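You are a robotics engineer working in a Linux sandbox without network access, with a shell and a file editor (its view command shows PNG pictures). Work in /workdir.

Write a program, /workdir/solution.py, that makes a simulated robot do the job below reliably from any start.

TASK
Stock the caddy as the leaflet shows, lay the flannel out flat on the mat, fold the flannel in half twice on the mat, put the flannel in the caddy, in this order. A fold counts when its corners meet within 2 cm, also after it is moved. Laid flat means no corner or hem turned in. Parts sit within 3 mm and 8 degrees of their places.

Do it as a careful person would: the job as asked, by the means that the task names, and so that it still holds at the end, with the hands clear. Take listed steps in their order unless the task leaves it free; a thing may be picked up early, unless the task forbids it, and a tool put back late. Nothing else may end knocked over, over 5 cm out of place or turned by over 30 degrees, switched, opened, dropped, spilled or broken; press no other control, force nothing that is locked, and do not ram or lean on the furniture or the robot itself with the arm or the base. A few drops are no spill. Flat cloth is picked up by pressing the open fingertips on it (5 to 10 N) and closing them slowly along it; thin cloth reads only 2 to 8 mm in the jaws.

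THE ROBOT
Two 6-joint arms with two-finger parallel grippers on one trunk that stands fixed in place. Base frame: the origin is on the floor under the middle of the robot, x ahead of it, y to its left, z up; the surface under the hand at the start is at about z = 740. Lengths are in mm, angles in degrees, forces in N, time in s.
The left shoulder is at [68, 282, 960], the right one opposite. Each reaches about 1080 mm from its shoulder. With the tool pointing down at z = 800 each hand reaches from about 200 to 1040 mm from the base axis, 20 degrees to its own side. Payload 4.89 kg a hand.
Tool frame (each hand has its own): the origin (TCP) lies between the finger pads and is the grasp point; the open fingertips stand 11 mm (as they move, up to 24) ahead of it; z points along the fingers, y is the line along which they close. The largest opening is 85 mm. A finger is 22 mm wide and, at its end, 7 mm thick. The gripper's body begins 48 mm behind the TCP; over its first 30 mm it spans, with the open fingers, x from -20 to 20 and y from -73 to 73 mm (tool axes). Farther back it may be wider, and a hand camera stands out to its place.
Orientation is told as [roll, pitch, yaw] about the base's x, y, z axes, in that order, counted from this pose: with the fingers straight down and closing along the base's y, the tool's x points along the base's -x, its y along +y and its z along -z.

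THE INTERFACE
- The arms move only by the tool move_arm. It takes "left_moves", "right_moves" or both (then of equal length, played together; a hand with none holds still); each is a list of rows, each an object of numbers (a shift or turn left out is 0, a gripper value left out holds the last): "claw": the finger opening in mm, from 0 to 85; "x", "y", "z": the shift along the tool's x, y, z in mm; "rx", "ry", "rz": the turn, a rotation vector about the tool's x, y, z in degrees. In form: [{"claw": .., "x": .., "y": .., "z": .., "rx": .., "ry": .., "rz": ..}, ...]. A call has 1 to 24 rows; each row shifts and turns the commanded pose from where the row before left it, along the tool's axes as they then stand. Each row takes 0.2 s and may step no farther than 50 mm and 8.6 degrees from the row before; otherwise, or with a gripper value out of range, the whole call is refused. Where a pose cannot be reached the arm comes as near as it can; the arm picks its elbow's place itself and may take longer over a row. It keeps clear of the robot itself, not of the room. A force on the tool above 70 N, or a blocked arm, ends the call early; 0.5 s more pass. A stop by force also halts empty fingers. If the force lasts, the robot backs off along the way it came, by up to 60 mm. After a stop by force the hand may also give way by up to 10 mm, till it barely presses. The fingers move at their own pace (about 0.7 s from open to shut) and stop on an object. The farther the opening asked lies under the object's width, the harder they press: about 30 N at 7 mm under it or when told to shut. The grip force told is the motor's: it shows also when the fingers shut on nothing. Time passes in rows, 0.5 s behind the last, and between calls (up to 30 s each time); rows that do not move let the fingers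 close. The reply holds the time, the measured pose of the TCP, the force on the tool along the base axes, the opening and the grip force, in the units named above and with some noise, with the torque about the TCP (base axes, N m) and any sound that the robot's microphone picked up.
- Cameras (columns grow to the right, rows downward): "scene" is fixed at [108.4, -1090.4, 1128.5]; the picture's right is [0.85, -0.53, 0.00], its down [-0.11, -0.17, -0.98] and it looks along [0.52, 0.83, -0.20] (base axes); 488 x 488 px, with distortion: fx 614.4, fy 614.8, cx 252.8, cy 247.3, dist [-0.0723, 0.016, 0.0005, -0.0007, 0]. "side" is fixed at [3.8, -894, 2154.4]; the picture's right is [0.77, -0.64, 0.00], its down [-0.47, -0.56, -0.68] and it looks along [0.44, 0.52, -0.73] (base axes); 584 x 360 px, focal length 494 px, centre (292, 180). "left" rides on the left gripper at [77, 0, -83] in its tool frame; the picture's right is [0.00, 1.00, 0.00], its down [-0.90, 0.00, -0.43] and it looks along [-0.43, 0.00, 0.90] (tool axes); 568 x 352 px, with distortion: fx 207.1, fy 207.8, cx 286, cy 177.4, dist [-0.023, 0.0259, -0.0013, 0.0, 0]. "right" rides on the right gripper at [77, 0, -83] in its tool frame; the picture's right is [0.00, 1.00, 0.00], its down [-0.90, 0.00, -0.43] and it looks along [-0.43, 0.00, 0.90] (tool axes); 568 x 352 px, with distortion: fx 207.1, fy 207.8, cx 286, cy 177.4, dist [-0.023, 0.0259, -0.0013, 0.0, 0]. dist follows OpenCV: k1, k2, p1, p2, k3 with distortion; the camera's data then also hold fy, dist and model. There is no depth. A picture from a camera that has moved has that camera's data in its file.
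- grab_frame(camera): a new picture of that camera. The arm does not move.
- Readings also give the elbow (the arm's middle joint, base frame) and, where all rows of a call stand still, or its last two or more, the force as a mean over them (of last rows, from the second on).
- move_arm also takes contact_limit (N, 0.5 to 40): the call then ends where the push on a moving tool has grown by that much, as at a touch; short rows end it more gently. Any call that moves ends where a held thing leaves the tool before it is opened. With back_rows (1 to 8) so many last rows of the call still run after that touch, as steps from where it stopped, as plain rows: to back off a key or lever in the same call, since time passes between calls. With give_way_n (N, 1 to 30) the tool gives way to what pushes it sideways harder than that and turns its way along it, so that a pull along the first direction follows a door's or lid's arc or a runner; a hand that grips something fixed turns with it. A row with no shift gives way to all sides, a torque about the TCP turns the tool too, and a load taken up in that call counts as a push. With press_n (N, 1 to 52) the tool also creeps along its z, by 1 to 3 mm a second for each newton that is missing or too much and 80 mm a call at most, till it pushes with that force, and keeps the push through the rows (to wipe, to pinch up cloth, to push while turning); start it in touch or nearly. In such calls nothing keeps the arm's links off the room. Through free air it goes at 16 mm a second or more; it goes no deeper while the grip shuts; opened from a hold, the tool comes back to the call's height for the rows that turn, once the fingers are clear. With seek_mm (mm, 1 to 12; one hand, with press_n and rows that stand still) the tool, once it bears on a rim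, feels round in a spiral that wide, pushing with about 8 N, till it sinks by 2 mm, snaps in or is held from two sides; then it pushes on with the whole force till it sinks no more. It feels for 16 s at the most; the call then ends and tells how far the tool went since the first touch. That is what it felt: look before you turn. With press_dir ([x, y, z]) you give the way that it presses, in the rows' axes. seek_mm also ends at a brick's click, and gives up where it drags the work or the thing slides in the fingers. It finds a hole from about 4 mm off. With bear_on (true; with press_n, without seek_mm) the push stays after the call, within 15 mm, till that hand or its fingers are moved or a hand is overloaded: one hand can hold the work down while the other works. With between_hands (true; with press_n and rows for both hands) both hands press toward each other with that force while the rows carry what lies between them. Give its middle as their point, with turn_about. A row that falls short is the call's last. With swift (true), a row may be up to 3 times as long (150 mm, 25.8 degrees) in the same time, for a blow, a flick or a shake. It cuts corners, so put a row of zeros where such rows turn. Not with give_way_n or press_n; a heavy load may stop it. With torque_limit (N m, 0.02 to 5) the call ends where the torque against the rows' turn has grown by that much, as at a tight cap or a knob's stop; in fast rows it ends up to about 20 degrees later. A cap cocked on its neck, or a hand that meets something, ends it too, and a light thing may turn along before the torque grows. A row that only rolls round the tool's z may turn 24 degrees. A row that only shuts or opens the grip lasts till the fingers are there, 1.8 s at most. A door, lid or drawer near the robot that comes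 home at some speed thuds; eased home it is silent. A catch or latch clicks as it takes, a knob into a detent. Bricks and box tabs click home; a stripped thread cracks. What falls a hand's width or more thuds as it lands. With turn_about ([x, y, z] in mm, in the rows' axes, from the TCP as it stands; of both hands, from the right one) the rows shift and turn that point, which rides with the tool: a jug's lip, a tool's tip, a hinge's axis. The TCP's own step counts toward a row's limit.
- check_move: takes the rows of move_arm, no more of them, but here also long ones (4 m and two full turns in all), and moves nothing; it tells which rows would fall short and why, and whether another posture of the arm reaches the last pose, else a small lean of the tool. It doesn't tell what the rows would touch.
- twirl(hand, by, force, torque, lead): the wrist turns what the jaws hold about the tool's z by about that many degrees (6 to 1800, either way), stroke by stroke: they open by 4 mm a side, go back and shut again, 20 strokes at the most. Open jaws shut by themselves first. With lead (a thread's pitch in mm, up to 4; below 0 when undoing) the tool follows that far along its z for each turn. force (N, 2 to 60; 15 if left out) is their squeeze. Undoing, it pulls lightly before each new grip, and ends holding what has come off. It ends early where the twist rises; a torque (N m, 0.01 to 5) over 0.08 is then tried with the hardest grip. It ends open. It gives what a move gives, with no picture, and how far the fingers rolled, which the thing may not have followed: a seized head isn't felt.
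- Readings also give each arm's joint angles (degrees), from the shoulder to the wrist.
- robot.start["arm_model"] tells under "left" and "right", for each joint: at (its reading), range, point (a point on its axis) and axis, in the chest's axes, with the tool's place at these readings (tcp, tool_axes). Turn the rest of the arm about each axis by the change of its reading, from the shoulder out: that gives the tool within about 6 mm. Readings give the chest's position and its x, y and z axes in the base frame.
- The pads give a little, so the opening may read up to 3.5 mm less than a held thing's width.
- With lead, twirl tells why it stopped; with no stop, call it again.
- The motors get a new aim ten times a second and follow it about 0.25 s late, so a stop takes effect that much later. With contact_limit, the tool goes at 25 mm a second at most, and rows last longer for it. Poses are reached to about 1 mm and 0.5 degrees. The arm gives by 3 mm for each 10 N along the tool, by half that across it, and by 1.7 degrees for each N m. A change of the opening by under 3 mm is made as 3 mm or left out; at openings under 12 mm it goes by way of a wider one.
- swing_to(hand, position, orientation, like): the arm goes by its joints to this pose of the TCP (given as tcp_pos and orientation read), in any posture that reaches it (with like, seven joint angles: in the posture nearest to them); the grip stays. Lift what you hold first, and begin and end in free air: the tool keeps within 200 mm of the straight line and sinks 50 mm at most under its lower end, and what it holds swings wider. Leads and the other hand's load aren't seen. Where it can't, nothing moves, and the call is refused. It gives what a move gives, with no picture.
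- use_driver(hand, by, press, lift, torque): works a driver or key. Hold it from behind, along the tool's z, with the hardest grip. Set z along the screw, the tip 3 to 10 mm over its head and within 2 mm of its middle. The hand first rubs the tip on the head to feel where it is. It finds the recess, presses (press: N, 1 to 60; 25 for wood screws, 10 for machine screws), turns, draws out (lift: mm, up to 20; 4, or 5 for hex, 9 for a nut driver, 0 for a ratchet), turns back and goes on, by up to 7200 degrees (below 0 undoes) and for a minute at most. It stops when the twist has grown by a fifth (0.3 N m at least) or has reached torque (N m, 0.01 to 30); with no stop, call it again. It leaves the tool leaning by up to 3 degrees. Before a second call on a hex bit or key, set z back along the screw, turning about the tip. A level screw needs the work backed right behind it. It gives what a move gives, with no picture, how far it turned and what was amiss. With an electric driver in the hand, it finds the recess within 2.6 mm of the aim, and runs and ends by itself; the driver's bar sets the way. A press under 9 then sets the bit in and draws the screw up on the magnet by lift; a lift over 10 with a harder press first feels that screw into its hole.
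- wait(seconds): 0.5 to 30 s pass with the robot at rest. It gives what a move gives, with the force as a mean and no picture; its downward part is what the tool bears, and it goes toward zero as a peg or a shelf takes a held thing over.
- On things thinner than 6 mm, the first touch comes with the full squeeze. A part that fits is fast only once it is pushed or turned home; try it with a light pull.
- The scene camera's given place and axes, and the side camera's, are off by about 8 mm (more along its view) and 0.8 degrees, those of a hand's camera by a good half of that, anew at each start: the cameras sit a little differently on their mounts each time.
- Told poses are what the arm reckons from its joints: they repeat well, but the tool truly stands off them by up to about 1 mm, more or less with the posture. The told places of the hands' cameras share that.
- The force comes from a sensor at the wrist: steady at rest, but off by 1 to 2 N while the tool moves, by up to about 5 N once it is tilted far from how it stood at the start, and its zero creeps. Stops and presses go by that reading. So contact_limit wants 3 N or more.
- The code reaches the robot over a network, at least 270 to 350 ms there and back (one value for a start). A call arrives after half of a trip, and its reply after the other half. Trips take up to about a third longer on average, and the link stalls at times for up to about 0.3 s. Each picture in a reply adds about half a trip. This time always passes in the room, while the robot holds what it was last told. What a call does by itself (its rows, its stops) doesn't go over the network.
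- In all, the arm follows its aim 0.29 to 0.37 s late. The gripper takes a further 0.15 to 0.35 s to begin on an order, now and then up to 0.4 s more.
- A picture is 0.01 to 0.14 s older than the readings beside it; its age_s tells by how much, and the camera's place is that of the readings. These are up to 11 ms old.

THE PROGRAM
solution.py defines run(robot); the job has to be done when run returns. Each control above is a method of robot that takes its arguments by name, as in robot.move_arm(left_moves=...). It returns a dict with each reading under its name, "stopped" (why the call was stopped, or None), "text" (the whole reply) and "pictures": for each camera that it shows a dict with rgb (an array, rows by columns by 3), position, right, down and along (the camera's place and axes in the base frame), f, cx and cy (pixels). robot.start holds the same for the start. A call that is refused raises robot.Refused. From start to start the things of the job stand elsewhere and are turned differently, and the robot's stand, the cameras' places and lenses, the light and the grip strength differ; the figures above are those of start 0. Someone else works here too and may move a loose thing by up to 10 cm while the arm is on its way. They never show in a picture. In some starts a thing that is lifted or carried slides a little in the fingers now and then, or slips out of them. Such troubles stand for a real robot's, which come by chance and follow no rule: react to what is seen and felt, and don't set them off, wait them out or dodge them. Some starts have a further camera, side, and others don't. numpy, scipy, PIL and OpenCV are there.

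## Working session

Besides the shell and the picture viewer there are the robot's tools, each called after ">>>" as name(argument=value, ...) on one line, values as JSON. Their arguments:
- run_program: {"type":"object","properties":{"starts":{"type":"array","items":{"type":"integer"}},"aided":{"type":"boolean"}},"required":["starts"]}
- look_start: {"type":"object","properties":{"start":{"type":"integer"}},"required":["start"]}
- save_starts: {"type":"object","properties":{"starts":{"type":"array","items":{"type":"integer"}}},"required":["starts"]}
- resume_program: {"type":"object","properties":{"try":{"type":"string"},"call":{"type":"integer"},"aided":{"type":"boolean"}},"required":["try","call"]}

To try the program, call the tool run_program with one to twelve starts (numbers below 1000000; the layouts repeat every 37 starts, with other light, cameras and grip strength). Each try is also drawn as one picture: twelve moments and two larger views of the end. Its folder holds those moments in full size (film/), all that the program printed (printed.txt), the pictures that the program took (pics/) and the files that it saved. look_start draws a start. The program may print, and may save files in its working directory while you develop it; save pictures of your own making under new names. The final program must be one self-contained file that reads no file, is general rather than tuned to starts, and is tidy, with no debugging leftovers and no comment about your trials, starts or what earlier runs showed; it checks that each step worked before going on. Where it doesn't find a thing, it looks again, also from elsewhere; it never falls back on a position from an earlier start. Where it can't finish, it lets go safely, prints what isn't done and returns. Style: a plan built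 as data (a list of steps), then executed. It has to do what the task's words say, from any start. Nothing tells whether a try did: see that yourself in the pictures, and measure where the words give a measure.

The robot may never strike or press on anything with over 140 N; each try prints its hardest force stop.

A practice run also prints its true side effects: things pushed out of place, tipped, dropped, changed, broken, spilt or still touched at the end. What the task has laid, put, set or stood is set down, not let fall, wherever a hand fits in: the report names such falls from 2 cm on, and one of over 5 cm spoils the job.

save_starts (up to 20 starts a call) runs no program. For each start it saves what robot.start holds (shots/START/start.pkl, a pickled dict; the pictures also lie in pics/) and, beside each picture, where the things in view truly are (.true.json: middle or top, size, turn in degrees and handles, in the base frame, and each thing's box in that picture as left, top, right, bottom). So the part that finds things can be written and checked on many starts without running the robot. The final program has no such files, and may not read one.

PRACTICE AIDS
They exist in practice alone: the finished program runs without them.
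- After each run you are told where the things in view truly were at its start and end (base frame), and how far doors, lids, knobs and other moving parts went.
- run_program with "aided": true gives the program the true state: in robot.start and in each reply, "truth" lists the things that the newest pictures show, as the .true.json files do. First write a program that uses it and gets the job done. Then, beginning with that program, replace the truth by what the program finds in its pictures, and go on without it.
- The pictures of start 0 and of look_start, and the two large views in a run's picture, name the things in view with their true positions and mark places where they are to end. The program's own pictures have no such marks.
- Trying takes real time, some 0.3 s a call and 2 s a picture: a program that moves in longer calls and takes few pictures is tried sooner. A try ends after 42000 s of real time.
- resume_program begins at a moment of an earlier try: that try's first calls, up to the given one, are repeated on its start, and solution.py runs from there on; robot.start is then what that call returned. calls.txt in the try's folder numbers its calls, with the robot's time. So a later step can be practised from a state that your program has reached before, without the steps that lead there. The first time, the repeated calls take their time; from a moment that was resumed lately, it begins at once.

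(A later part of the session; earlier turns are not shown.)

```bash
cd /workdir; sed -n 272,296p src/f_fold.py; cat src/a_core.py
```

```text
                self.go(self.hem_path(place, [(ahead, rise + 2 * (layers - 1), 50)]), claw=dict.fromkeys(HANDS, opening))
            self.rig.grip(dict.fromkeys(HANDS, [0, 0]))
            log("HOLDS faces", self.rig.opening("left"), self.rig.opening("right"), place[0] - ends[::-1, 0])  #D
            for hand in HANDS: self.rig.look(hand)  #D
            if all(1.0 < self.rig.opening(hand) < 8 + 4 * layers for hand in HANDS):
                self.carry(self.hem_path(place, [(10, 40, 50)]))
                return place, width, place[0] - ends[:, 0]
            self.rig.grip(dict.fromkeys(HANDS, [85]))
            self.go(self.hem_path(place, APPROACH[-2::-1]))
        raise Mishap

    def release_hem(self, place, station, way, layers=1):
        """Open the fingers at this station and take them that way off the hem."""
        ahead, rise, pitch = station
        for hand in self.grips: self.rig.look(hand)  #D
        self.rig.grip(dict.fromkeys(HANDS, [12 + 3 * layers]))
        self.go(self.hem_path(place, [(ahead + way, rise, pitch), (ahead + way, rise + 40, pitch), (ahead, 125, np.clip(pitch, -15, 25))]), step=20)


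def paths_of(stations):
    return {hand: [poses[hand] for poses in stations] for hand in stations[0]}


def leans_of(poses):
    return np.array([poses[hand][3:5] for hand in HANDS])
"""Stock the polishing caddy, then spread the flannel, fold it twice and put it in the caddy.

Lengths are in mm, angles in degrees, places in the base frame. A hand's pose is the vector
[x, y, z, lean_x, lean_y, yaw]: the tool is turned by yaw about the vertical and then leant, so
that the fingers point toward (lean_x, lean_y) by as many degrees as that vector is long.
"""
import itertools
from contextlib import suppress
from functools import cached_property, lru_cache, partial
from typing import Callable, NamedTuple
import pickle, time  #D

import cv2
import numpy as np
from scipy import ndimage, optimize, spatial
from scipy.spatial.transform import Rotation

HANDS = ("left", "right")
UP = np.array([0.0, 0.0, 1.0])
TOOL_DOWN = np.diag([-1.0, 1.0, -1.0])
PAD_WIDTH = 22.0
_LOG = open("log.txt", "w")  #D
_PICS = []  #D
np.set_printoptions(precision=1, suppress=True, linewidth=200)  #D
def log(*a):  #D
    print(*[round(float(x), 2) if isinstance(x, (float, np.floating)) else x for x in a], file=_LOG); _LOG.flush()  #D


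def where():  #D
    import traceback, sys  #D
    log("MISHAP", " < ".join(f"{f.name}:{f.lineno}" for f in traceback.extract_tb(sys.exc_info()[2])))  #D
LIMIT = 1150  #D


class Mishap(Exception):
    """A thing is not where it was thought to be; a new look and a new try may help."""


class Failed(Exception):
    """A step could not be done."""


# ---------------------------------------------------------------- geometry

def heading(angle):
    return np.array([np.cos(np.radians(angle)), np.sin(np.radians(angle))])


def bearing(vector):
    return float(np.degrees(np.arctan2(vector[1], vector[0])))


def wrap(angle, period=360.0):
    return (angle + period / 2) % period - period / 2


def norm(vector):
    return np.linalg.norm(vector, axis=-1)


def unit(vector):
    return np.asarray(vector, float) / max(norm(vector), 1e-9)


def across(vector):
    """The plane vector turned a quarter turn to the left."""
    return np.array([-vector[1], vector[0]])


def at_height(point, z):
    return np.array([point[0], point[1], z], float)


def pose(point, yaw=0.0, lean=(0.0, 0.0)):
    return np.array([*point[:3], *lean, yaw], float)


def shifted(q, offset):
    return q + np.array([*offset, 0.0, 0.0, 0.0])


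def at_least(q, z):
    return shifted(q, max(0.0, z - q[2]) * UP)


def lean_matrix(lean):
    return Rotation.from_rotvec([lean[1], -lean[0], 0.0], degrees=True).as_matrix()


def tool_axes(q):
    return lean_matrix(q[3:5]) @ turn_matrix("z", q[5]) @ TOOL_DOWN


def downward(q):
    """The downward direction in the tool's axes."""
    return (-tool_axes(q)[2]).tolist()


def turn_matrix(axis, angle):
    return Rotation.from_euler(axis, angle, degrees=True).as_matrix()


def frame(point, axes=np.eye(3)):
    return np.block([[axes, np.array(point, float)[:, None]], [np.zeros((1, 3)), np.ones((1, 1))]])


def level_frame(place, z=0.0):
    """The frame at a place [x, y, yaw] of the table."""
    return frame(at_height(place, z), turn_matrix("z", place[2]))


def carried(matrix, points):
    return np.asarray(points, float) @ matrix[:3, :3].T + matrix[:3, 3]


def pose_of(tool):
    """The pose of a hand whose tool has this frame."""
    lean = unit(tool[:2, 2]) * np.degrees(np.arccos(np.clip(-tool[2, 2], -1, 1)))
    return pose(tool[:3, 3], bearing((lean_matrix(lean).T @ tool[:3, :3] @ TOOL_DOWN)[:, 0]), lean)


def tip_ahead(opening):
    """How far the fingertips stand ahead of the TCP; the linkage swings them forward as they shut."""
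    return np.sqrt(57.15 ** 2 - (opening / 2 - 5.1) ** 2) - 32.8


# ---------------------------------------------------------------- the arms

SIDE = {"left": 1.0, "right": -1.0}
UPPER_ARM, FOREARM, WRIST_SIDE, WRIST_AHEAD, WRIST_TO_TCP = 425.0, 392.0, 134.0, 100.0, 242.0


def shoulder(hand):
    return np.array([60.0, 420.0 * SIDE[hand], 960.0])


class Posture:
    """Where the joints of an arm lie for a pose of its hand."""

    def __init__(self, hand, q):
        axes, base, side = tool_axes(q), shoulder(hand), SIDE[hand]
        self.wrist = q[:3] - WRIST_TO_TCP * axes[:, 2]
        flat = (self.wrist - base)[:2]
        self.azimuth = bearing(flat) + side * np.degrees(np.arcsin(min(1.0, WRIST_SIDE / norm(flat))))
        ahead, normal = at_height(heading(self.azimuth), 0), at_height(heading(self.azimuth + 90), 0)
        link = np.cross(axes[:, 2], normal)
        self.regular = norm(link)
        link = unit(link)
        self.inner_wrist = self.wrist - WRIST_AHEAD * link
        self.forearm_end = self.inner_wrist + side * WRIST_SIDE * normal
        out, rise = (self.forearm_end - base) @ ahead, self.forearm_end[2] - base[2]
        span = np.hypot(out, rise)
        self.spare = min(UPPER_ARM + FOREARM - span, span - 200.0)
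        cosine = (UPPER_ARM ** 2 + span ** 2 - FOREARM ** 2) / (2 * UPPER_ARM * span)
        lift = np.arctan2(rise, out) + np.arccos(np.clip(cosine, -1, 1))
        self.elbow = base + UPPER_ARM * (np.cos(lift) * ahead + np.sin(lift) * UP)
        self.roll = np.degrees(np.arctan2(np.cross(-link, axes[:, 0]) @ axes[:, 2], -link @ axes[:, 0]))
        self.roll += 360 * np.round((self.azimuth - q[5] - self.roll) / 360)

    def underside(self):
        """Points under the wrist's joints."""
        disc = np.insert(45 * heading(np.arange(0, 360, 45)).T, 2, -62, axis=1)
        return np.vstack([joint + disc for joint in (self.wrist, self.inner_wrist, self.forearm_end)])

    def fine(self, spare=10.0):
        return self.spare >= spare and abs(self.roll) <= 170 and self.regular > 0.3


def leant_to_reach(hand, point, yaw, ahead=0.0, lean=(0.0, 0.0), toward=None):
    """The pose with this point so far ahead of the TCP, and with this lean.

    Where the arm needs that, it leans farther: away from the shoulder, or else along the bearing toward."""
    way = heading(bearing(point - shoulder(hand)) if toward is None else toward)
    for extra in np.arange(0.0, 70.0 - norm(lean), 2.0):
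        q = pose(point, yaw, lean + extra * way)
        q = shifted(q, -ahead * tool_axes(q)[:, 2])
        if Posture(hand, q).spare >= 10:
            break
    return q


# ---------------------------------------------------------------- pictures

class View:
    """A picture of a hand's camera, with the camera's frame and lens and with the frame and opening of the hand."""

    def __init__(self, data, hand, tool, opening):
        self.rgb, self.hand, self.tool, self.opening = data["rgb"].astype(np.float32), hand, tool, opening
        self.told = frame(data["position"], Rotation.from_matrix(np.column_stack([data["right"], data["down"], data["along"]])).as_matrix())
        self.lens = np.array([[data["f"], 0, data["cx"]], [0, data.get("fy", data["f"]), data["cy"]], [0, 0, 1]], float)
        self.dist = np.array(data.get("dist", np.zeros(5)), float)
        self.mount(np.zeros(6))

    @cached_property
    def tones(self):
        """For each pixel: log red over green, log blue over green, and log green."""
        red, green, blue = np.moveaxis(np.log(cv2.GaussianBlur(self.rgb, (0, 0), 0.6) + 2), -1, 0)
        return np.stack([red - green, blue - green, green], -1)

    def mount(self, error):
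        """Correct the told place by the shift and the turn with which the camera sits on its mount."""
        self.position = carried(self.told, error[:3])
        self.axes = self.told[:3, :3] @ Rotation.from_rotvec(error[3:], degrees=True).as_matrix()

    def shows(self, points):
        """Which of the points lie within the picture and not behind the fingers."""
        pixels = self.project(points)
        inside = (pixels > 4).all(-1) & (pixels < np.array(self.rgb.shape[1::-1]) - 5).all(-1)
        eye, ray = (self.position - self.tool[:3, 3]) @ self.tool[:3, :3], (np.asarray(points, float) - self.position) @ self.tool[:3, :3]
        _, y, z = np.moveaxis(eye + ray * (eye[0] - PAD_WIDTH / 2) / np.maximum(-ray[..., :1], 1e-6), -1, 0)
        behind = tip_ahead(self.opening) + 4 - z
        between = (np.abs(y) < 0.85 * self.opening / 2 - 3) & (z > -35)
        return inside & ((behind < 0) | between | (np.abs(y) > self.opening / 2 + 14 + behind))

    def project(self, points):
        """Pixels of the points; far outside the picture for those that the camera cannot see."""
        local = (np.asarray(points, float) - self.position) @ self.axes
        depth = np.maximum(local[..., 2], 1e-3)
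        x, y = local[..., 0] / depth, local[..., 1] / depth
        r2 = np.minimum(x * x + y * y, 4.0)
        k1, k2, p1, p2, k3 = self.dist
        gain = 1 + r2 * (k1 + r2 * (k2 + r2 * k3))
        u = x * gain + 2 * p1 * x * y + p2 * (r2 + 2 * x * x)
        v = y * gain + p1 * (r2 + 2 * y * y) + 2 * p2 * x * y
        pixels = np.stack([u, v], -1) * self.lens.diagonal()[:2] + self.lens[:2, 2]
        return np.where(r2[..., None] < 4.0, pixels, -1000.0)

    def rays(self, pixels):
        pixels = np.asarray(pixels, float)
        ideal = cv2.undistortPoints(pixels.reshape(-1, 1, 2), self.lens, self.dist).reshape(-1, 2)
        rays = np.column_stack([ideal, np.ones(len(ideal))]) @ self.axes.T
        return (rays / norm(rays)[:, None]).reshape(*pixels.shape[:-1], 3)

    def on_plane(self, pixels, point, normal=UP):
        rays = self.rays(pixels)
        return self.position + rays * (((point - self.position) @ normal) / (rays @ normal))[..., None]

    def sample(self, image, points, outside=0.0):
        """The image's values at the pixels where a two-dimensional array of points appears."""
        pixels = self.project(points).astype(np.float32)
        return cv2.remap(image.astype(np.float32), pixels[..., 0], pixels[..., 1], cv2.INTER_LINEAR,
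                         borderMode=cv2.BORDER_CONSTANT, borderValue=(outside,) * 3)

    def edge_strength(self, lines):
        """How fast the colour changes along these lines of pixels; changes of shade count less."""
        slope = slopes(self.rgb, lines)
        return norm(slope - 0.6 * slope.mean(axis=-1, keepdims=True))


def slopes(image, lines):
    return ndimage.gaussian_filter1d(cv2.remap(image, lines[..., 0], lines[..., 1], cv2.INTER_CUBIC), 1.5, axis=1, order=1, mode="nearest")


def triangulate(eyes, points):
    """The place where the lines from the eyes through the points meet, and the widest miss."""
    rejections = [np.eye(3) - np.outer(d, d) for d in (unit(point - eye) for eye, point in zip(eyes, points))]
    place = np.linalg.solve(sum(rejections), sum(r @ eye for r, eye in zip(rejections, eyes)))
    return place, max(norm(r @ (place - eye)) for r, eye in zip(rejections, eyes))


# ---------------------------------------------------------------- the robot

class Rig:
    """The robot, driven by poses in the base frame."""

    def __init__(self, robot):
        self.robot = robot
        self.reading = robot.start
        self.aim = {hand: self.pose(hand) for hand in HANDS}
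        self.mounts = {hand: np.zeros(6) for hand in HANDS}
        self.eyes = {}

    def tool(self, hand):
        axes = Rotation.from_euler("xyz", self.reading[hand + "_orientation"], degrees=True).as_matrix() @ TOOL_DOWN
        return frame(self.reading[hand + "_tcp_pos"], axes)

    def pose(self, hand, tool=None):
        q = pose_of(self.tool(hand) if tool is None else tool)
        roll = -SIDE[hand] * self.reading[hand + "_joint angles"][6]
        q[5] += 360 * np.round((Posture(hand, q).roll - roll) / 360)
        return q

    def opening(self, hand):
        return self.reading[hand + "_opening"]

    def force(self, hand):
        return np.array(self.reading[hand + "_ft_force"], float)

    def send(self, rows, **options):
        """One call of move_arm; returns why it was stopped, or None."""
        t0 = time.time()  #D
        self.reading = self.robot.move_arm(**{hand + "_moves": moves for hand, moves in rows.items()}, **options)
        log("   t", self.reading["t"], "w", round(time.time() - t0), "n", len(list(rows.values())[0]), options or "", (self.reading["stopped"] or "")[:150], *[f"{h[0].upper()} {self.pose(h)} F{self.force(h)} o{self.opening(h)} g{self.reading[h + '_grasp_force']}" for h in rows])  #D
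        return self.reading["stopped"]

    def move(self, paths, step=45.0, turn=8.4, claw=None, **options):
        """Lead the hands together through their lists of poses; returns why they were stopped, or None."""
        paths = {hand: np.vstack([self.aim[hand], path]) for hand, path in paths.items()}
        legs = np.array([np.diff(path, axis=0) for path in paths.values()])
        turn /= 1 + max(norm(path[:, 3:5]).max() for path in paths.values()) / 200
        counts = np.maximum(norm(legs[..., :3]) / step, norm(legs[..., 3:]) / turn).max(axis=0)
        counts = np.maximum(np.ceil(counts - 1e-6), 1).astype(int)
        marks = np.concatenate([[0]] + [leg + np.arange(1, n + 1) / n for leg, n in enumerate(counts)])
        poses = {hand: np.column_stack([np.interp(marks, np.arange(len(path)), column) for column in path.T]) for hand, path in paths.items()}
        for batch in np.array_split(np.arange(1, len(marks)), np.ceil((len(marks) - 1) / 24)):
            rows = {hand: [row_between(way[k - 1], way[k]) for k in batch] for hand, way in poses.items()}
            for hand in set(rows) & set(claw or ()):
                rows[hand][0]["claw"] = float(claw[hand])
            stopped = self.send(rows, **options)
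            misses = {hand: self.pose(hand) - way[batch[-1]] for hand, way in poses.items()}
            for hand, miss in misses.items():
                astray = stopped or norm(miss[:3]) > 5 or norm(miss[3:]) > 2
                if astray and not stopped: log("   ASTRAY", hand, miss, [l[:200] for l in self.reading["text"].split("\n") if ":" not in l[:25]][:1])  #D
                self.aim[hand] = poses[hand][batch[-1]] + (miss if astray or "press_n" in options else 0)
            if stopped or max(norm(miss[:3]) for miss in misses.values()) > 15:
                return stopped or "fell short"
        return None

    def grip(self, openings, **options):
        """Take the jaws through their lists of openings while the arms stand still."""
        stopped = self.send({hand: [{"claw": float(w)} for w in widths] for hand, widths in openings.items()}, **options)
        if stopped or options:
            self.aim.update({hand: self.pose(hand) for hand in openings})
        return stopped

    def look(self, camera):
        reply = self.robot.grab_frame(camera=camera)
        hand = camera if camera in HANDS else "left"
        view = View(reply["pictures"][camera], hand, self.tool(hand), self.opening(hand))
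        view.mount(self.mounts.get(camera, np.zeros(6)))
        if camera in self.eyes:
            view.tool = view.told @ np.linalg.inv(self.eyes[hand])
            self.aim[hand] = self.pose(hand, view.tool)
        view.index = len(_PICS); _PICS.append(dict(reply["pictures"][camera], rgb=cv2.imencode(".jpg", np.ascontiguousarray(reply["pictures"][camera]["rgb"][..., ::-1]), [cv2.IMWRITE_JPEG_QUALITY, 97, cv2.IMWRITE_JPEG_SAMPLING_FACTOR, cv2.IMWRITE_JPEG_SAMPLING_FACTOR_444])[1].tobytes(), cam=camera, mount=self.mounts.get(camera), tool=view.tool, truth=reply.get("truth"), reading={k: v for k, v in self.reading.items() if k.startswith(HANDS) or k == "t"}))  #D
        fl = [t for t in reply.get("truth") or [] if t["name"] == "flannel"]  #D
        log("   pic", view.index, camera, *([np.array(fl[0]["own_corners"]).astype(int).tolist(), fl[0]["top_z"], fl[0]["lies_open"]] if fl else []))  #D
        return view


def row_between(a, b):
    axes = tool_axes(a)
    turn = Rotation.from_matrix(axes.T @ tool_axes(b)).as_rotvec(degrees=True)
    return dict(zip(("x", "y", "z", "rx", "ry", "rz"), map(float, [*axes.T @ (b - a)[:3], *turn])))
```

```bash
cd /workdir; cat src/e_stock.py; cat src/c_see.py
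```

```text
# ---------------------------------------------------------------- planning grasps

JAW_PLAY, RELEASE_PLAY = 12.0, 4.0
TILTS = (0, 8, 16, 24, 32, 45, 58, 90)
REGRASP_SPOT = (-50.0, 0.0)


class Hold(NamedTuple):
    """How a hand holds a part: the tool's frame in the part's frame, and the width between the pads."""
    hand: str
    grip: np.ndarray
    width: float

    def pose(self, part_frame):
        return pose_of(part_frame @ self.grip)


class Goal(NamedTuple):
    """Where a part is to be set down: a spot of the caddy, the level of its foot, its stance and the rim it has to pass."""
    spot: tuple
    level: float
    stance: int
    rim: float

    def place(self, bench):
        return bench.in_caddy(self.spot) + [0, 0, -90 * (self.stance > 0)]


@lru_cache
def hand_points(width, play):
    """Points on the outside of the gripper and its camera, in the tool's frame."""
    tip, inner = tip_ahead(width), (width + play) / 2
    profile = ((0, 7, 11), (6, 10, 7), (11, 13.5, 7), (20, 7, 11), (25, 13.5, 7), (38, 15, 14), (48, 22, 14))
    points = [(x, y, tip - back) for back, thick, half in profile for x in (-half, 0, half) for y in (inner, inner + thick)]
    points += [(x, y, z) for x in (-20, 0, 20) for y in np.linspace(0, 52 + inner / 2, 6) for z in (-48, -78)]
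    points += [(x, y, -110) for x, y in 45 * heading(np.arange(0, 181, 30)).T]
    points += [(84 + x, y, -90 + z) for x, z in 26 * heading(np.arange(0, 360, 45)).T for y in (0, 20)]
    return np.vstack([points, np.array(points) * [1, -1, 1]])


def clearance(points, blocks):
    return min([points[:, 2].min() - TABLE] + [np.maximum(block.gap(points), points[:, 2] - block.top).min() for block in blocks])


def grips(kind):
    """The ways to grip a part, apart from its symmetry: merit, the tool's frame in the part's, width."""
    for tilt, sign, side in itertools.product(TILTS, (1, -1), range(2 - kind.round)):
        for depth in ((19.0, 14.0, 9.0) if tilt < 90 else (kind.size[2] / 2,)) * (tilt > 0 or sign > 0):
            axes, width = turn_matrix("z", 90 * side) @ lean_matrix((sign * tilt, 0)) @ TOOL_DOWN, kind.size[1 - side]
            past_axis = 6.0 * (kind.round or tilt == 90) * at_height(axes[:2, 2], 0)
            tips = (kind.size[2] / 2 - depth) * UP + past_axis
            yield 0.6 * min(depth, 19), frame(tips - tip_ahead(width) * axes[:, 2], axes), width


def symmetries(kind):
    """The turns after which a part looks the same, but for the pot's label."""
    flips = (0,) if kind is POT else (0, 180)
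    spins = np.arange(0, 360, 10 if kind.round else 180)
    return [frame(np.zeros(3), turn_matrix("z", spin) @ turn_matrix("x", flip)) for flip in flips for spin in spins]


def pose_merit(hand, tool, width, play, blocks):
    """How good it is to have the tool there; minus infinity if it cannot be."""
    if abs(tool[2, 1]) > 0.05 or tool[2, 2] > -0.5:
        return -np.inf
    q = pose_of(tool)
    postures = [Posture(hand, shifted(q, rise * UP)) for rise in (0, 100)]
    if abs(q[5]) > 135 or postures[0].wrist[0] > 950 or not all(posture.fine(12) for posture in postures):
        return -np.inf
    room, tilt = clearance(np.vstack([carried(tool, hand_points(width, play)), postures[0].underside()]), blocks), norm(q[3:5])
    if room < -1.5:
        return -np.inf
    return 3 * min(room, 6) + 0.2 * min(room, 20) - 15 * (room < 0) - abs(q[5]) / 45 - 0.1 * tilt - (tilt / 18) ** 2


def plan_carry(bench, part, goal):
    """The best hold that suits both the part's place and the goal, and the part's frame at the goal in the caddy's frame."""
    blocks = bench.blocks(part) + [Block(bench.caddy, CADDY_SIZE, TRAY_FLOOR), Block(bench.mat, MAT_SIZE, MAT_TOP)]
    end, turns = part.kind.frame(goal.place(bench), goal.level, goal.stance), symmetries(part.kind)
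    label_turned = (1 - np.eye(len(turns))) * 12 * (part.kind is POT and part.stance == 0)
    best = (-np.inf, None)
    for (bonus, grip, width), hand in itertools.product(grips(part.kind), HANDS[::-1]):
        puts = [bonus + pose_merit(hand, end @ turn @ grip, width, RELEASE_PLAY, blocks) for turn in turns]
        if max(puts) + 22 > best[0]:
            merits = np.add.outer([pose_merit(hand, part.frame @ turn @ grip, width, JAW_PLAY, blocks) for turn in turns], puts) - label_turned
            if merits.max() > best[0]:
                pick, put = (turns[k] for k in np.unravel_index(merits.argmax(), merits.shape))
                best = (merits.max(), (Hold(hand, pick @ grip, width), np.linalg.inv(level_frame(bench.caddy)) @ end @ put @ pick.T))
    return best[1]


def plan_route(bench, part):
    """The next goal of a part, with its plan: the seat, or else the tray, from where a new hold brings it further.

    A pot that lies is stood up in the tray first, where its label can be read."""
    seat = Goal(part.seat, part.kind.seat_level, 0, PIN_TOP if part.kind is DRUM else RACK_TOP)
    standing, lying = (Goal(REGRASP_SPOT, TRAY_FLOOR, stance, TRAY_FLOOR) for stance in (0, part.stance))
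    for goal in (standing, seat, lying) if part.kind is POT and part.stance else (seat, standing, lying):
        plan = plan_carry(bench, part, goal)
        if plan:
            return goal, *plan
    raise Failed(f"no hold brings the {part.kind.name} to its seat")


def cruise_height(bench, part, hold, start, end):
    """The least height of the TCP at which hand and part pass clear of everything between the two poses."""
    points = np.vstack([hand_points(hold.width, 0.0), carried(np.linalg.inv(hold.grip), part.kind.shape()[:, :3])])
    way = [start + share * (end - start) for share in np.linspace(0, 1, 25)]
    swept, blocks = np.vstack([at_height(q, 0) + points @ tool_axes(q).T for q in way]), bench.blocks(part)
    tops = np.max([np.where(block.gap(swept) < 12, block.top, TRAY_FLOOR) for block in blocks], axis=0)
    return max((tops - swept[:, 2]).max() + 12, end[2])


# ---------------------------------------------------------------- stocking

PARKED = {"left": pose((640, 480, 1000)), "right": pose((640, -420, 1000))}
SURVEY_MIDDLES = {"left": (730.0, 250.0), "right": (730.0, -170.0)}
SURVEY_STATIONS = (((0, 0, 1000), 0, (0, 0)), ((20, -90, 960), 55, (0, 18)), ((110, -30, 940), 100, (8, 0)), ((-70, 0, 930), 0, (32, 0)),
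                   ((20, 90, 960), -55, (0, -18)), ((110, 30, 940), -100, (8, 0)), ((60, 0, 960), 0, (-15, 0)))
PART_RANGE = ((830.0, -150.0), (290.0, 480.0))
SAFE_FOOT = TABLE + 85
PECKS = ((0, 0), (2.4, 0), (-2.4, 0), (0, 2), (0, -2), (0, 0), (4.8, 0), (-4.8, 0))
SEAT_NAMES = ("the first stick", "the second stick", "the third stick", "the first drum", "the second drum", "the pot")
RING = np.vstack([1.1 * heading(np.arange(0, 361, 45)).T, (0, 0)])


class Stocker:
    """Finds the things on the table and puts the parts into the caddy."""

    def __init__(self, rig, bench):
        self.rig, self.bench = rig, bench

    def tour(self, offset=(0.0, 0.0)):
        """Pictures of the table from all round."""
        views = []
        self.rig.move({hand: [at_least(self.rig.aim[hand], 930)] for hand in HANDS}, claw=dict.fromkeys(HANDS, 85))
        for point, yaw, lean in SURVEY_STATIONS:
            self.rig.move({hand: [pose(at_height(np.add(SURVEY_MIDDLES[hand], offset), 0) + point, yaw, lean)] for hand in HANDS})
            views += [self.rig.look(hand) for hand in HANDS]
        return views

    def survey(self):
        """Calibrate the cameras, and find mat, caddy and parts."""
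        rig, bench = self.rig, self.bench
        for offset in ((0, 0), (-40, 70), (-40, -70)):
            views = self.tour(offset)
            fingers = [FingerView([view for view in views if view.hand == hand]) for hand in HANDS]
            places = [footprint(views, size) for size in (MAT_SIZE, CADDY_SIZE)]
            found = all(place is not None for place in places) and calibrate(views, fingers, *places)
            if found:
                rig.mounts, bench.mat, bench.caddy = found
                rig.eyes = {view.hand: view.told for view in fingers}
                for view in views:
                    view.mount(rig.mounts[view.hand])
                bench.learn_table(views)
                bench.read_rack(views)
                for part in bench.parts:
                    bench.search(part, views, *PART_RANGE)
                return
        raise Failed("the mat and the caddy were not found")

    def make_room(self, hand):
        """Park the other hand."""
        other = HANDS[1 - HANDS.index(hand)]
        if norm(self.rig.aim[other] - PARKED[other]) > 10:
            self.rig.move({other: [at_least(self.rig.aim[other], 930), PARKED[other]]})

    def look_round(self, spot):
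        """Three pictures of a spot of the table, from different sides."""
        hand, views = "right" if spot[1] < 60 else "left", []
        self.make_room(hand)
        for yaw in (-60.0, 0.0, 60.0):
            q = leant_to_reach(hand, at_height(spot[:2] - 50 * heading(yaw), 920), yaw)
            self.rig.move({hand: [at_least(self.rig.aim[hand], 900), q]}, claw={hand: 85})
            views.append(self.rig.look(hand))
        return views

    def find_caddy(self, views):
        """Bring the caddy's place up to date, also if it has been moved."""
        bench = self.bench
        if not bench.refit_caddy(views, bench.part_blocks(None)):
            views = self.tour()
            place = footprint(views, CADDY_SIZE)
            if place is None or not bench.refit_caddy(views, [], place):
                raise Failed("the caddy was not found")

    def find_part(self, part):
        """Look for a part that is not where it was: first round that place, then all over the table."""
        last, part.place, part.seated = part.place, None, False
        if last is not None and self.bench.search(part, self.look_round(last), last, (170, 170)):
            return
        views = self.tour()
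        self.find_caddy(views)
        if not self.bench.search(part, views, *PART_RANGE):
            raise Failed(f"the {part.kind.name} was not found")

    def holds(self, hold):
        return -4.5 < self.rig.opening(hold.hand) - hold.width < 2.5

    def release(self, hand, opening):
        self.rig.grip({hand: [opening]})
        self.rig.move({hand: [shifted(self.rig.aim[hand], 12 * UP), at_least(self.rig.aim[hand], 870)]})

    def pick(self, part, hold):
        """Take the part; returns the hold as the camera measures it."""
        rig, bench, hand, views = self.rig, self.bench, hold.hand, []
        self.make_room(hand)
        for rise, least in ((95, 880), (42, 838)):
            seen, over = part.place, at_least(shifted(hold.pose(part.frame), rise * UP), least)
            rig.move({hand: [over] if views else [at_least(rig.aim[hand], least), over]}, claw={hand: 85})
            views.append(rig.look(hand))
            if not bench.refit(part, views) or norm(part.place[:2] - seen[:2]) > 8:
                raise Mishap
        q = hold.pose(part.frame)
        rig.grip({hand: [hold.width + JAW_PLAY]})
        rig.move({hand: [shifted(q, min(27.0, part.block.top - part.level) * UP)]})
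        blocked = rig.move({hand: [q]}, contact_limit=5.0)
        if not blocked:
            rig.grip({hand: [0]})
        if blocked or not self.holds(hold):
            self.release(hand, hold.width + JAW_PLAY)
            raise Mishap
        miss = np.linalg.inv(part.frame @ hold.grip) @ rig.tool(hand)
        rig.look(hand)  #D
        log("   miss", miss[:3, 3].round(2).tolist(), np.degrees(miss[0, 2]))  #D
        return hold._replace(grip=hold.grip @ frame(miss[:3, 3] * [1, 0, 1], turn_matrix("y", np.degrees(miss[0, 2]))))

    def carry(self, part, hold, path, **options):
        """Move the held part, and make sure that it is still there."""
        self.rig.move({hold.hand: path}, **options)
        if not self.holds(hold):
            part.place = self.rig.aim[hold.hand][:3].copy()
            self.release(hold.hand, hold.width + JAW_PLAY)
            raise Mishap

    def put_back(self, part, hold):
        """Set the held part down where it came from."""
        home = hold.pose(part.frame)
        height = home[2] + SAFE_FOOT - part.level
        self.carry(part, hold, [at_least(self.rig.aim[hold.hand], height), at_least(home, height), shifted(home, 15 * UP)])
        self.carry(part, hold, [shifted(home, -3 * UP)], contact_limit=4.0)
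        self.release(hold.hand, hold.width + JAW_PLAY)

    def put(self, part, hold, goal, end):
        """Carry the held part to the goal, where its frame in the caddy's is to be end, and set it down."""
        rig, bench, hand = self.rig, self.bench, hold.hand

        def aim(rise, ahead=0.0, aside=0.0):
            q = hold.pose(level_frame(bench.caddy) @ end)
            return shifted(q, at_height(ahead * heading(q[5]) + aside * heading(q[5] + 90), rise))

        def sees_caddy(near=None):
            view = rig.look(hand)
            blocks = bench.part_blocks(part) + [part.kind.block_round(view.tool @ np.linalg.inv(hold.grip))]
            return bench.refit_caddy([view], blocks, near=near)

        def short():
            return rig.pose(hand)[2] - aim(0)[2]

        entry = goal.rim - goal.level + 9
        height = cruise_height(bench, part, hold, rig.aim[hand], aim(entry))
        self.carry(part, hold, [at_least(rig.aim[hand], height), at_least(aim(0), height)], step=40)
        if not sees_caddy():
            log("CADDY LOST")  #D
            self.put_back(part, hold)
            self.find_caddy(self.tour())
            raise Mishap
        self.carry(part, hold, [at_least(aim(0), height), aim(entry)], step=30)
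        for count, offset in enumerate(PECKS):
            if count % 5 == 0:
                sees_caddy(goal.spot)
            over = aim(max(entry, short()), *offset)
            self.carry(part, hold, [over, aim(-3, *offset)], contact_limit=4.0)
            log("SHORT", short(), offset, rig.force(hand), rig.reading[hand + "_wrist_torque"])  #D
            if short() > 10:
                self.carry(part, hold, [aim(short(), *spot) for spot in RING + offset], press_n=5.0, press_dir=downward(over))
                log("SHORT ring", short())  #D
            if 2 < short() < 17:
                self.carry(part, hold, [aim(-3, *offset)], contact_limit=8.0)
                log("SHORT+", short())  #D
            if short() < 10:
                break
            self.carry(part, hold, [shifted(rig.aim[hand], 5 * UP)])
        else:
            self.put_back(part, hold)
            raise Mishap
        rig.look(hand)  #D
        self.release(hand, hold.width + RELEASE_PLAY)
        part.place, part.level, part.stance, part.seated = goal.place(bench), goal.level, goal.stance, goal.spot == part.seat
        rig.grip({hand: [85]})
        if not self.rests(part, [rig.look(hand)]) and not self.rests(part, self.look_round(part.place)):
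            log("NOT SEEN")  #D
            raise Mishap

    def rests(self, part, views):
        """Whether the pictures show the part where it was set down."""
        bench = self.bench
        bench.refit_caddy(views, bench.part_blocks(None))
        quality, place, _ = bench.match(part, views, part.place, part.stance)
        log("check", quality, (place - part.place)[:2])  #D
        return quality > 0.55 and norm((place - part.place)[:2]) < (3 if part.seated else 8)

    def stock(self, part, attempts):
        """Seat one part."""
        lost = part.place is None
        for _ in range(attempts):
            if lost:
                self.find_part(part)
            if part.kind is POT and part.stance == 0:
                views = self.look_round(part.place)
                self.bench.refit(part, views)
                self.bench.read_label(part, views)
            goal, hold, end = plan_route(self.bench, part)
            log("STOCK", part.kind.name, part.place, part.stance, goal, hold.hand, hold.pose(part.frame), hold.pose(level_frame(self.bench.caddy) @ end))  #D
            try:
                self.put(part, self.pick(part, hold), goal, end)
                lost = False
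            except Mishap:
                where()  #D
                lost = True
            if part.seated:
                return
        raise Failed(f"the {part.kind.name} could not be seated")

    def try_to_stock(self, index):
        """Seat this part; if that fails it waits until the others are out of its way."""
        with suppress(Failed):
            self.stock(self.bench.parts[index], 6)

    def stock_the_rest(self):
        for part in self.bench.parts:
            if not part.seated:
                self.find_part(part)
                self.stock(part, 6)

    def revisit(self):
        self.find_caddy(self.look_round(self.bench.caddy))


# ---------------------------------------------------------------- seeing the flannel

CLOTH, LAYER = 310.0, 3.0


def cloth_mask(view, shine):
    """The pixels that show the flannel: those that are plainly yellow, and the warm ones within so many pixels of them."""
    rgb = cv2.GaussianBlur(view.rgb, (0, 0), 0.7) + 4
    logs = np.log(rgb)
    rgb /= np.exp(np.median((logs - logs[..., 1:2])[np.ptp(logs, axis=-1) < 0.3], axis=0))
    red, green, blue = np.moveaxis(np.log(rgb), -1, 0)
    amount = (rgb[..., 0] + rgb[..., 1]) / 2 - rgb[..., 2]
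    yellow = ndimage.binary_opening(((green - blue) - 0.6 * np.abs(red - green) > 0.32) & (amount > 12))
    warm = (green - blue > np.maximum(0.18, red - green + 0.03)) & (red - blue > 0.25) & (amount > 10)
    mask = ndimage.binary_dilation(yellow, iterations=shine, mask=warm)
    inner = ndimage.binary_erosion(mask, iterations=2)
    return inner | (mask & (amount > 0.45 * ndimage.maximum_filter(amount, 5)))


def outline_in(view, ground, middle, half, shine=8):
    """The flannel's outline round the middle, as plane points in the frame of the ground."""
    points = grid(middle, (half, half), 1.0, LAYER)
    patch = ndimage.binary_opening(view.sample(cloth_mask(view, shine), carried(ground, points)) > 0.5)
    contours = cv2.findContours(patch.astype(np.uint8), cv2.RETR_EXTERNAL, cv2.CHAIN_APPROX_NONE)[0]
    best = max(contours, key=cv2.contourArea, default=None)
    if best is None or cv2.contourArea(best) < 600:
        raise Mishap
    return points[best[:, 0, 1], best[:, 0, 0], :2]


def extreme(points, angle, band=1.5):
    reach = points @ heading(angle)
    return points[reach > reach.max() - band].mean(axis=0)


def coverage(outline):
    """The share of the open flannel's area that this outline holds."""
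    return cv2.contourArea(outline.astype(np.float32)) / CLOTH ** 2


class Tip(NamedTuple):
    """A point of the flannel's outline, and the direction from there into the cloth."""
    point: np.ndarray
    inward: float

    def inside(self, depth):
        return self.point + depth * heading(self.inward)

    def offsets(self, outline, reach):
        """How far inward and how far aside the outline's points within reach lie."""
        near = outline[norm(outline - self.point) < reach] - self.point
        if len(near) < 20:
            raise Mishap
        return near @ heading(self.inward), near @ heading(self.inward + 90)

    def refound(self, outline):
        """The same tip on this outline."""
        depth, aside = self.offsets(outline, 45.0)
        rank = depth + 0.25 * np.abs(aside)
        best = rank < rank.min() + 1.5
        return self._replace(point=self.inside(depth[best].mean()) + aside[best].mean() * heading(self.inward + 90))

    def squared(self, outline):
        """The point in which the two edges beside this square corner meet, also if the corner is turned in."""
        point, sides = self.refound(outline).point, (self.inward - 45, self.inward + 45)
        for along, inward in (sides, sides[::-1]):
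            with suppress(Mishap):
                point = point + np.median(Tip(point + 35 * heading(along), inward).offsets(outline, 25.0)[0]) * heading(inward)
        return point


def tip_at(outline, point):
    """The tip at this point of the outline; it points along the middle between its two sides."""
    near = outline[norm(outline - point) < 45] - point
    return Tip(point, bearing((near / np.maximum(norm(near), 10)[:, None]).sum(axis=0)))


def corner_toward(outline, angle):
    """The square corner of the outline that points along this bearing."""
    return Tip(extreme(outline, angle), angle + 180).squared(outline)


def ends_of(outline):
    """The right and the left end of the outline's near side."""
    return np.array([corner_toward(outline, angle) for angle in (225, 135)])


def corners_of(outline):
    """The corners of an outline that lies about square: near right, far right, far left, near left."""
    return np.array([extreme(outline, angle) for angle in (225, 315, 45, 135)])


def square_of(outline):
    """The same corners, as the points in which the lines along the four sides meet."""
    corners, lines = corners_of(outline), []
    for start, end in zip(corners, np.roll(corners, -1, axis=0)):
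        share, aside = (outline - start) @ unit(end - start) / max(norm(end - start), 1.0), (outline - start) @ across(unit(end - start))
        side = outline[(np.abs(share - 0.5) < 0.35) & (np.abs(aside) < 40)]
        if len(side) < 20:
            raise Mishap
        dx, dy, x, y = cv2.fitLine(side.astype(np.float32), cv2.DIST_HUBER, 0, 0.01, 0.01).ravel()
        lines.append([dy, -dx, dy * x - dx * y])
    return np.array([np.linalg.lstsq(pair[:, :2], pair[:, 2], rcond=None)[0] for pair in np.stack([np.roll(lines, 1, axis=0), lines], 1).astype(float)])


def sides_of(corners):
    return norm(np.roll(corners, -1, axis=0) - corners)


def misfit(outline, corners):
    """How far the sides between the corners are from the outline, for 30 points on each side."""
    sides = np.linspace(corners, np.roll(corners, -1, axis=0), 30, axis=1)
    return spatial.cKDTree(outline).query(sides)[0]
```

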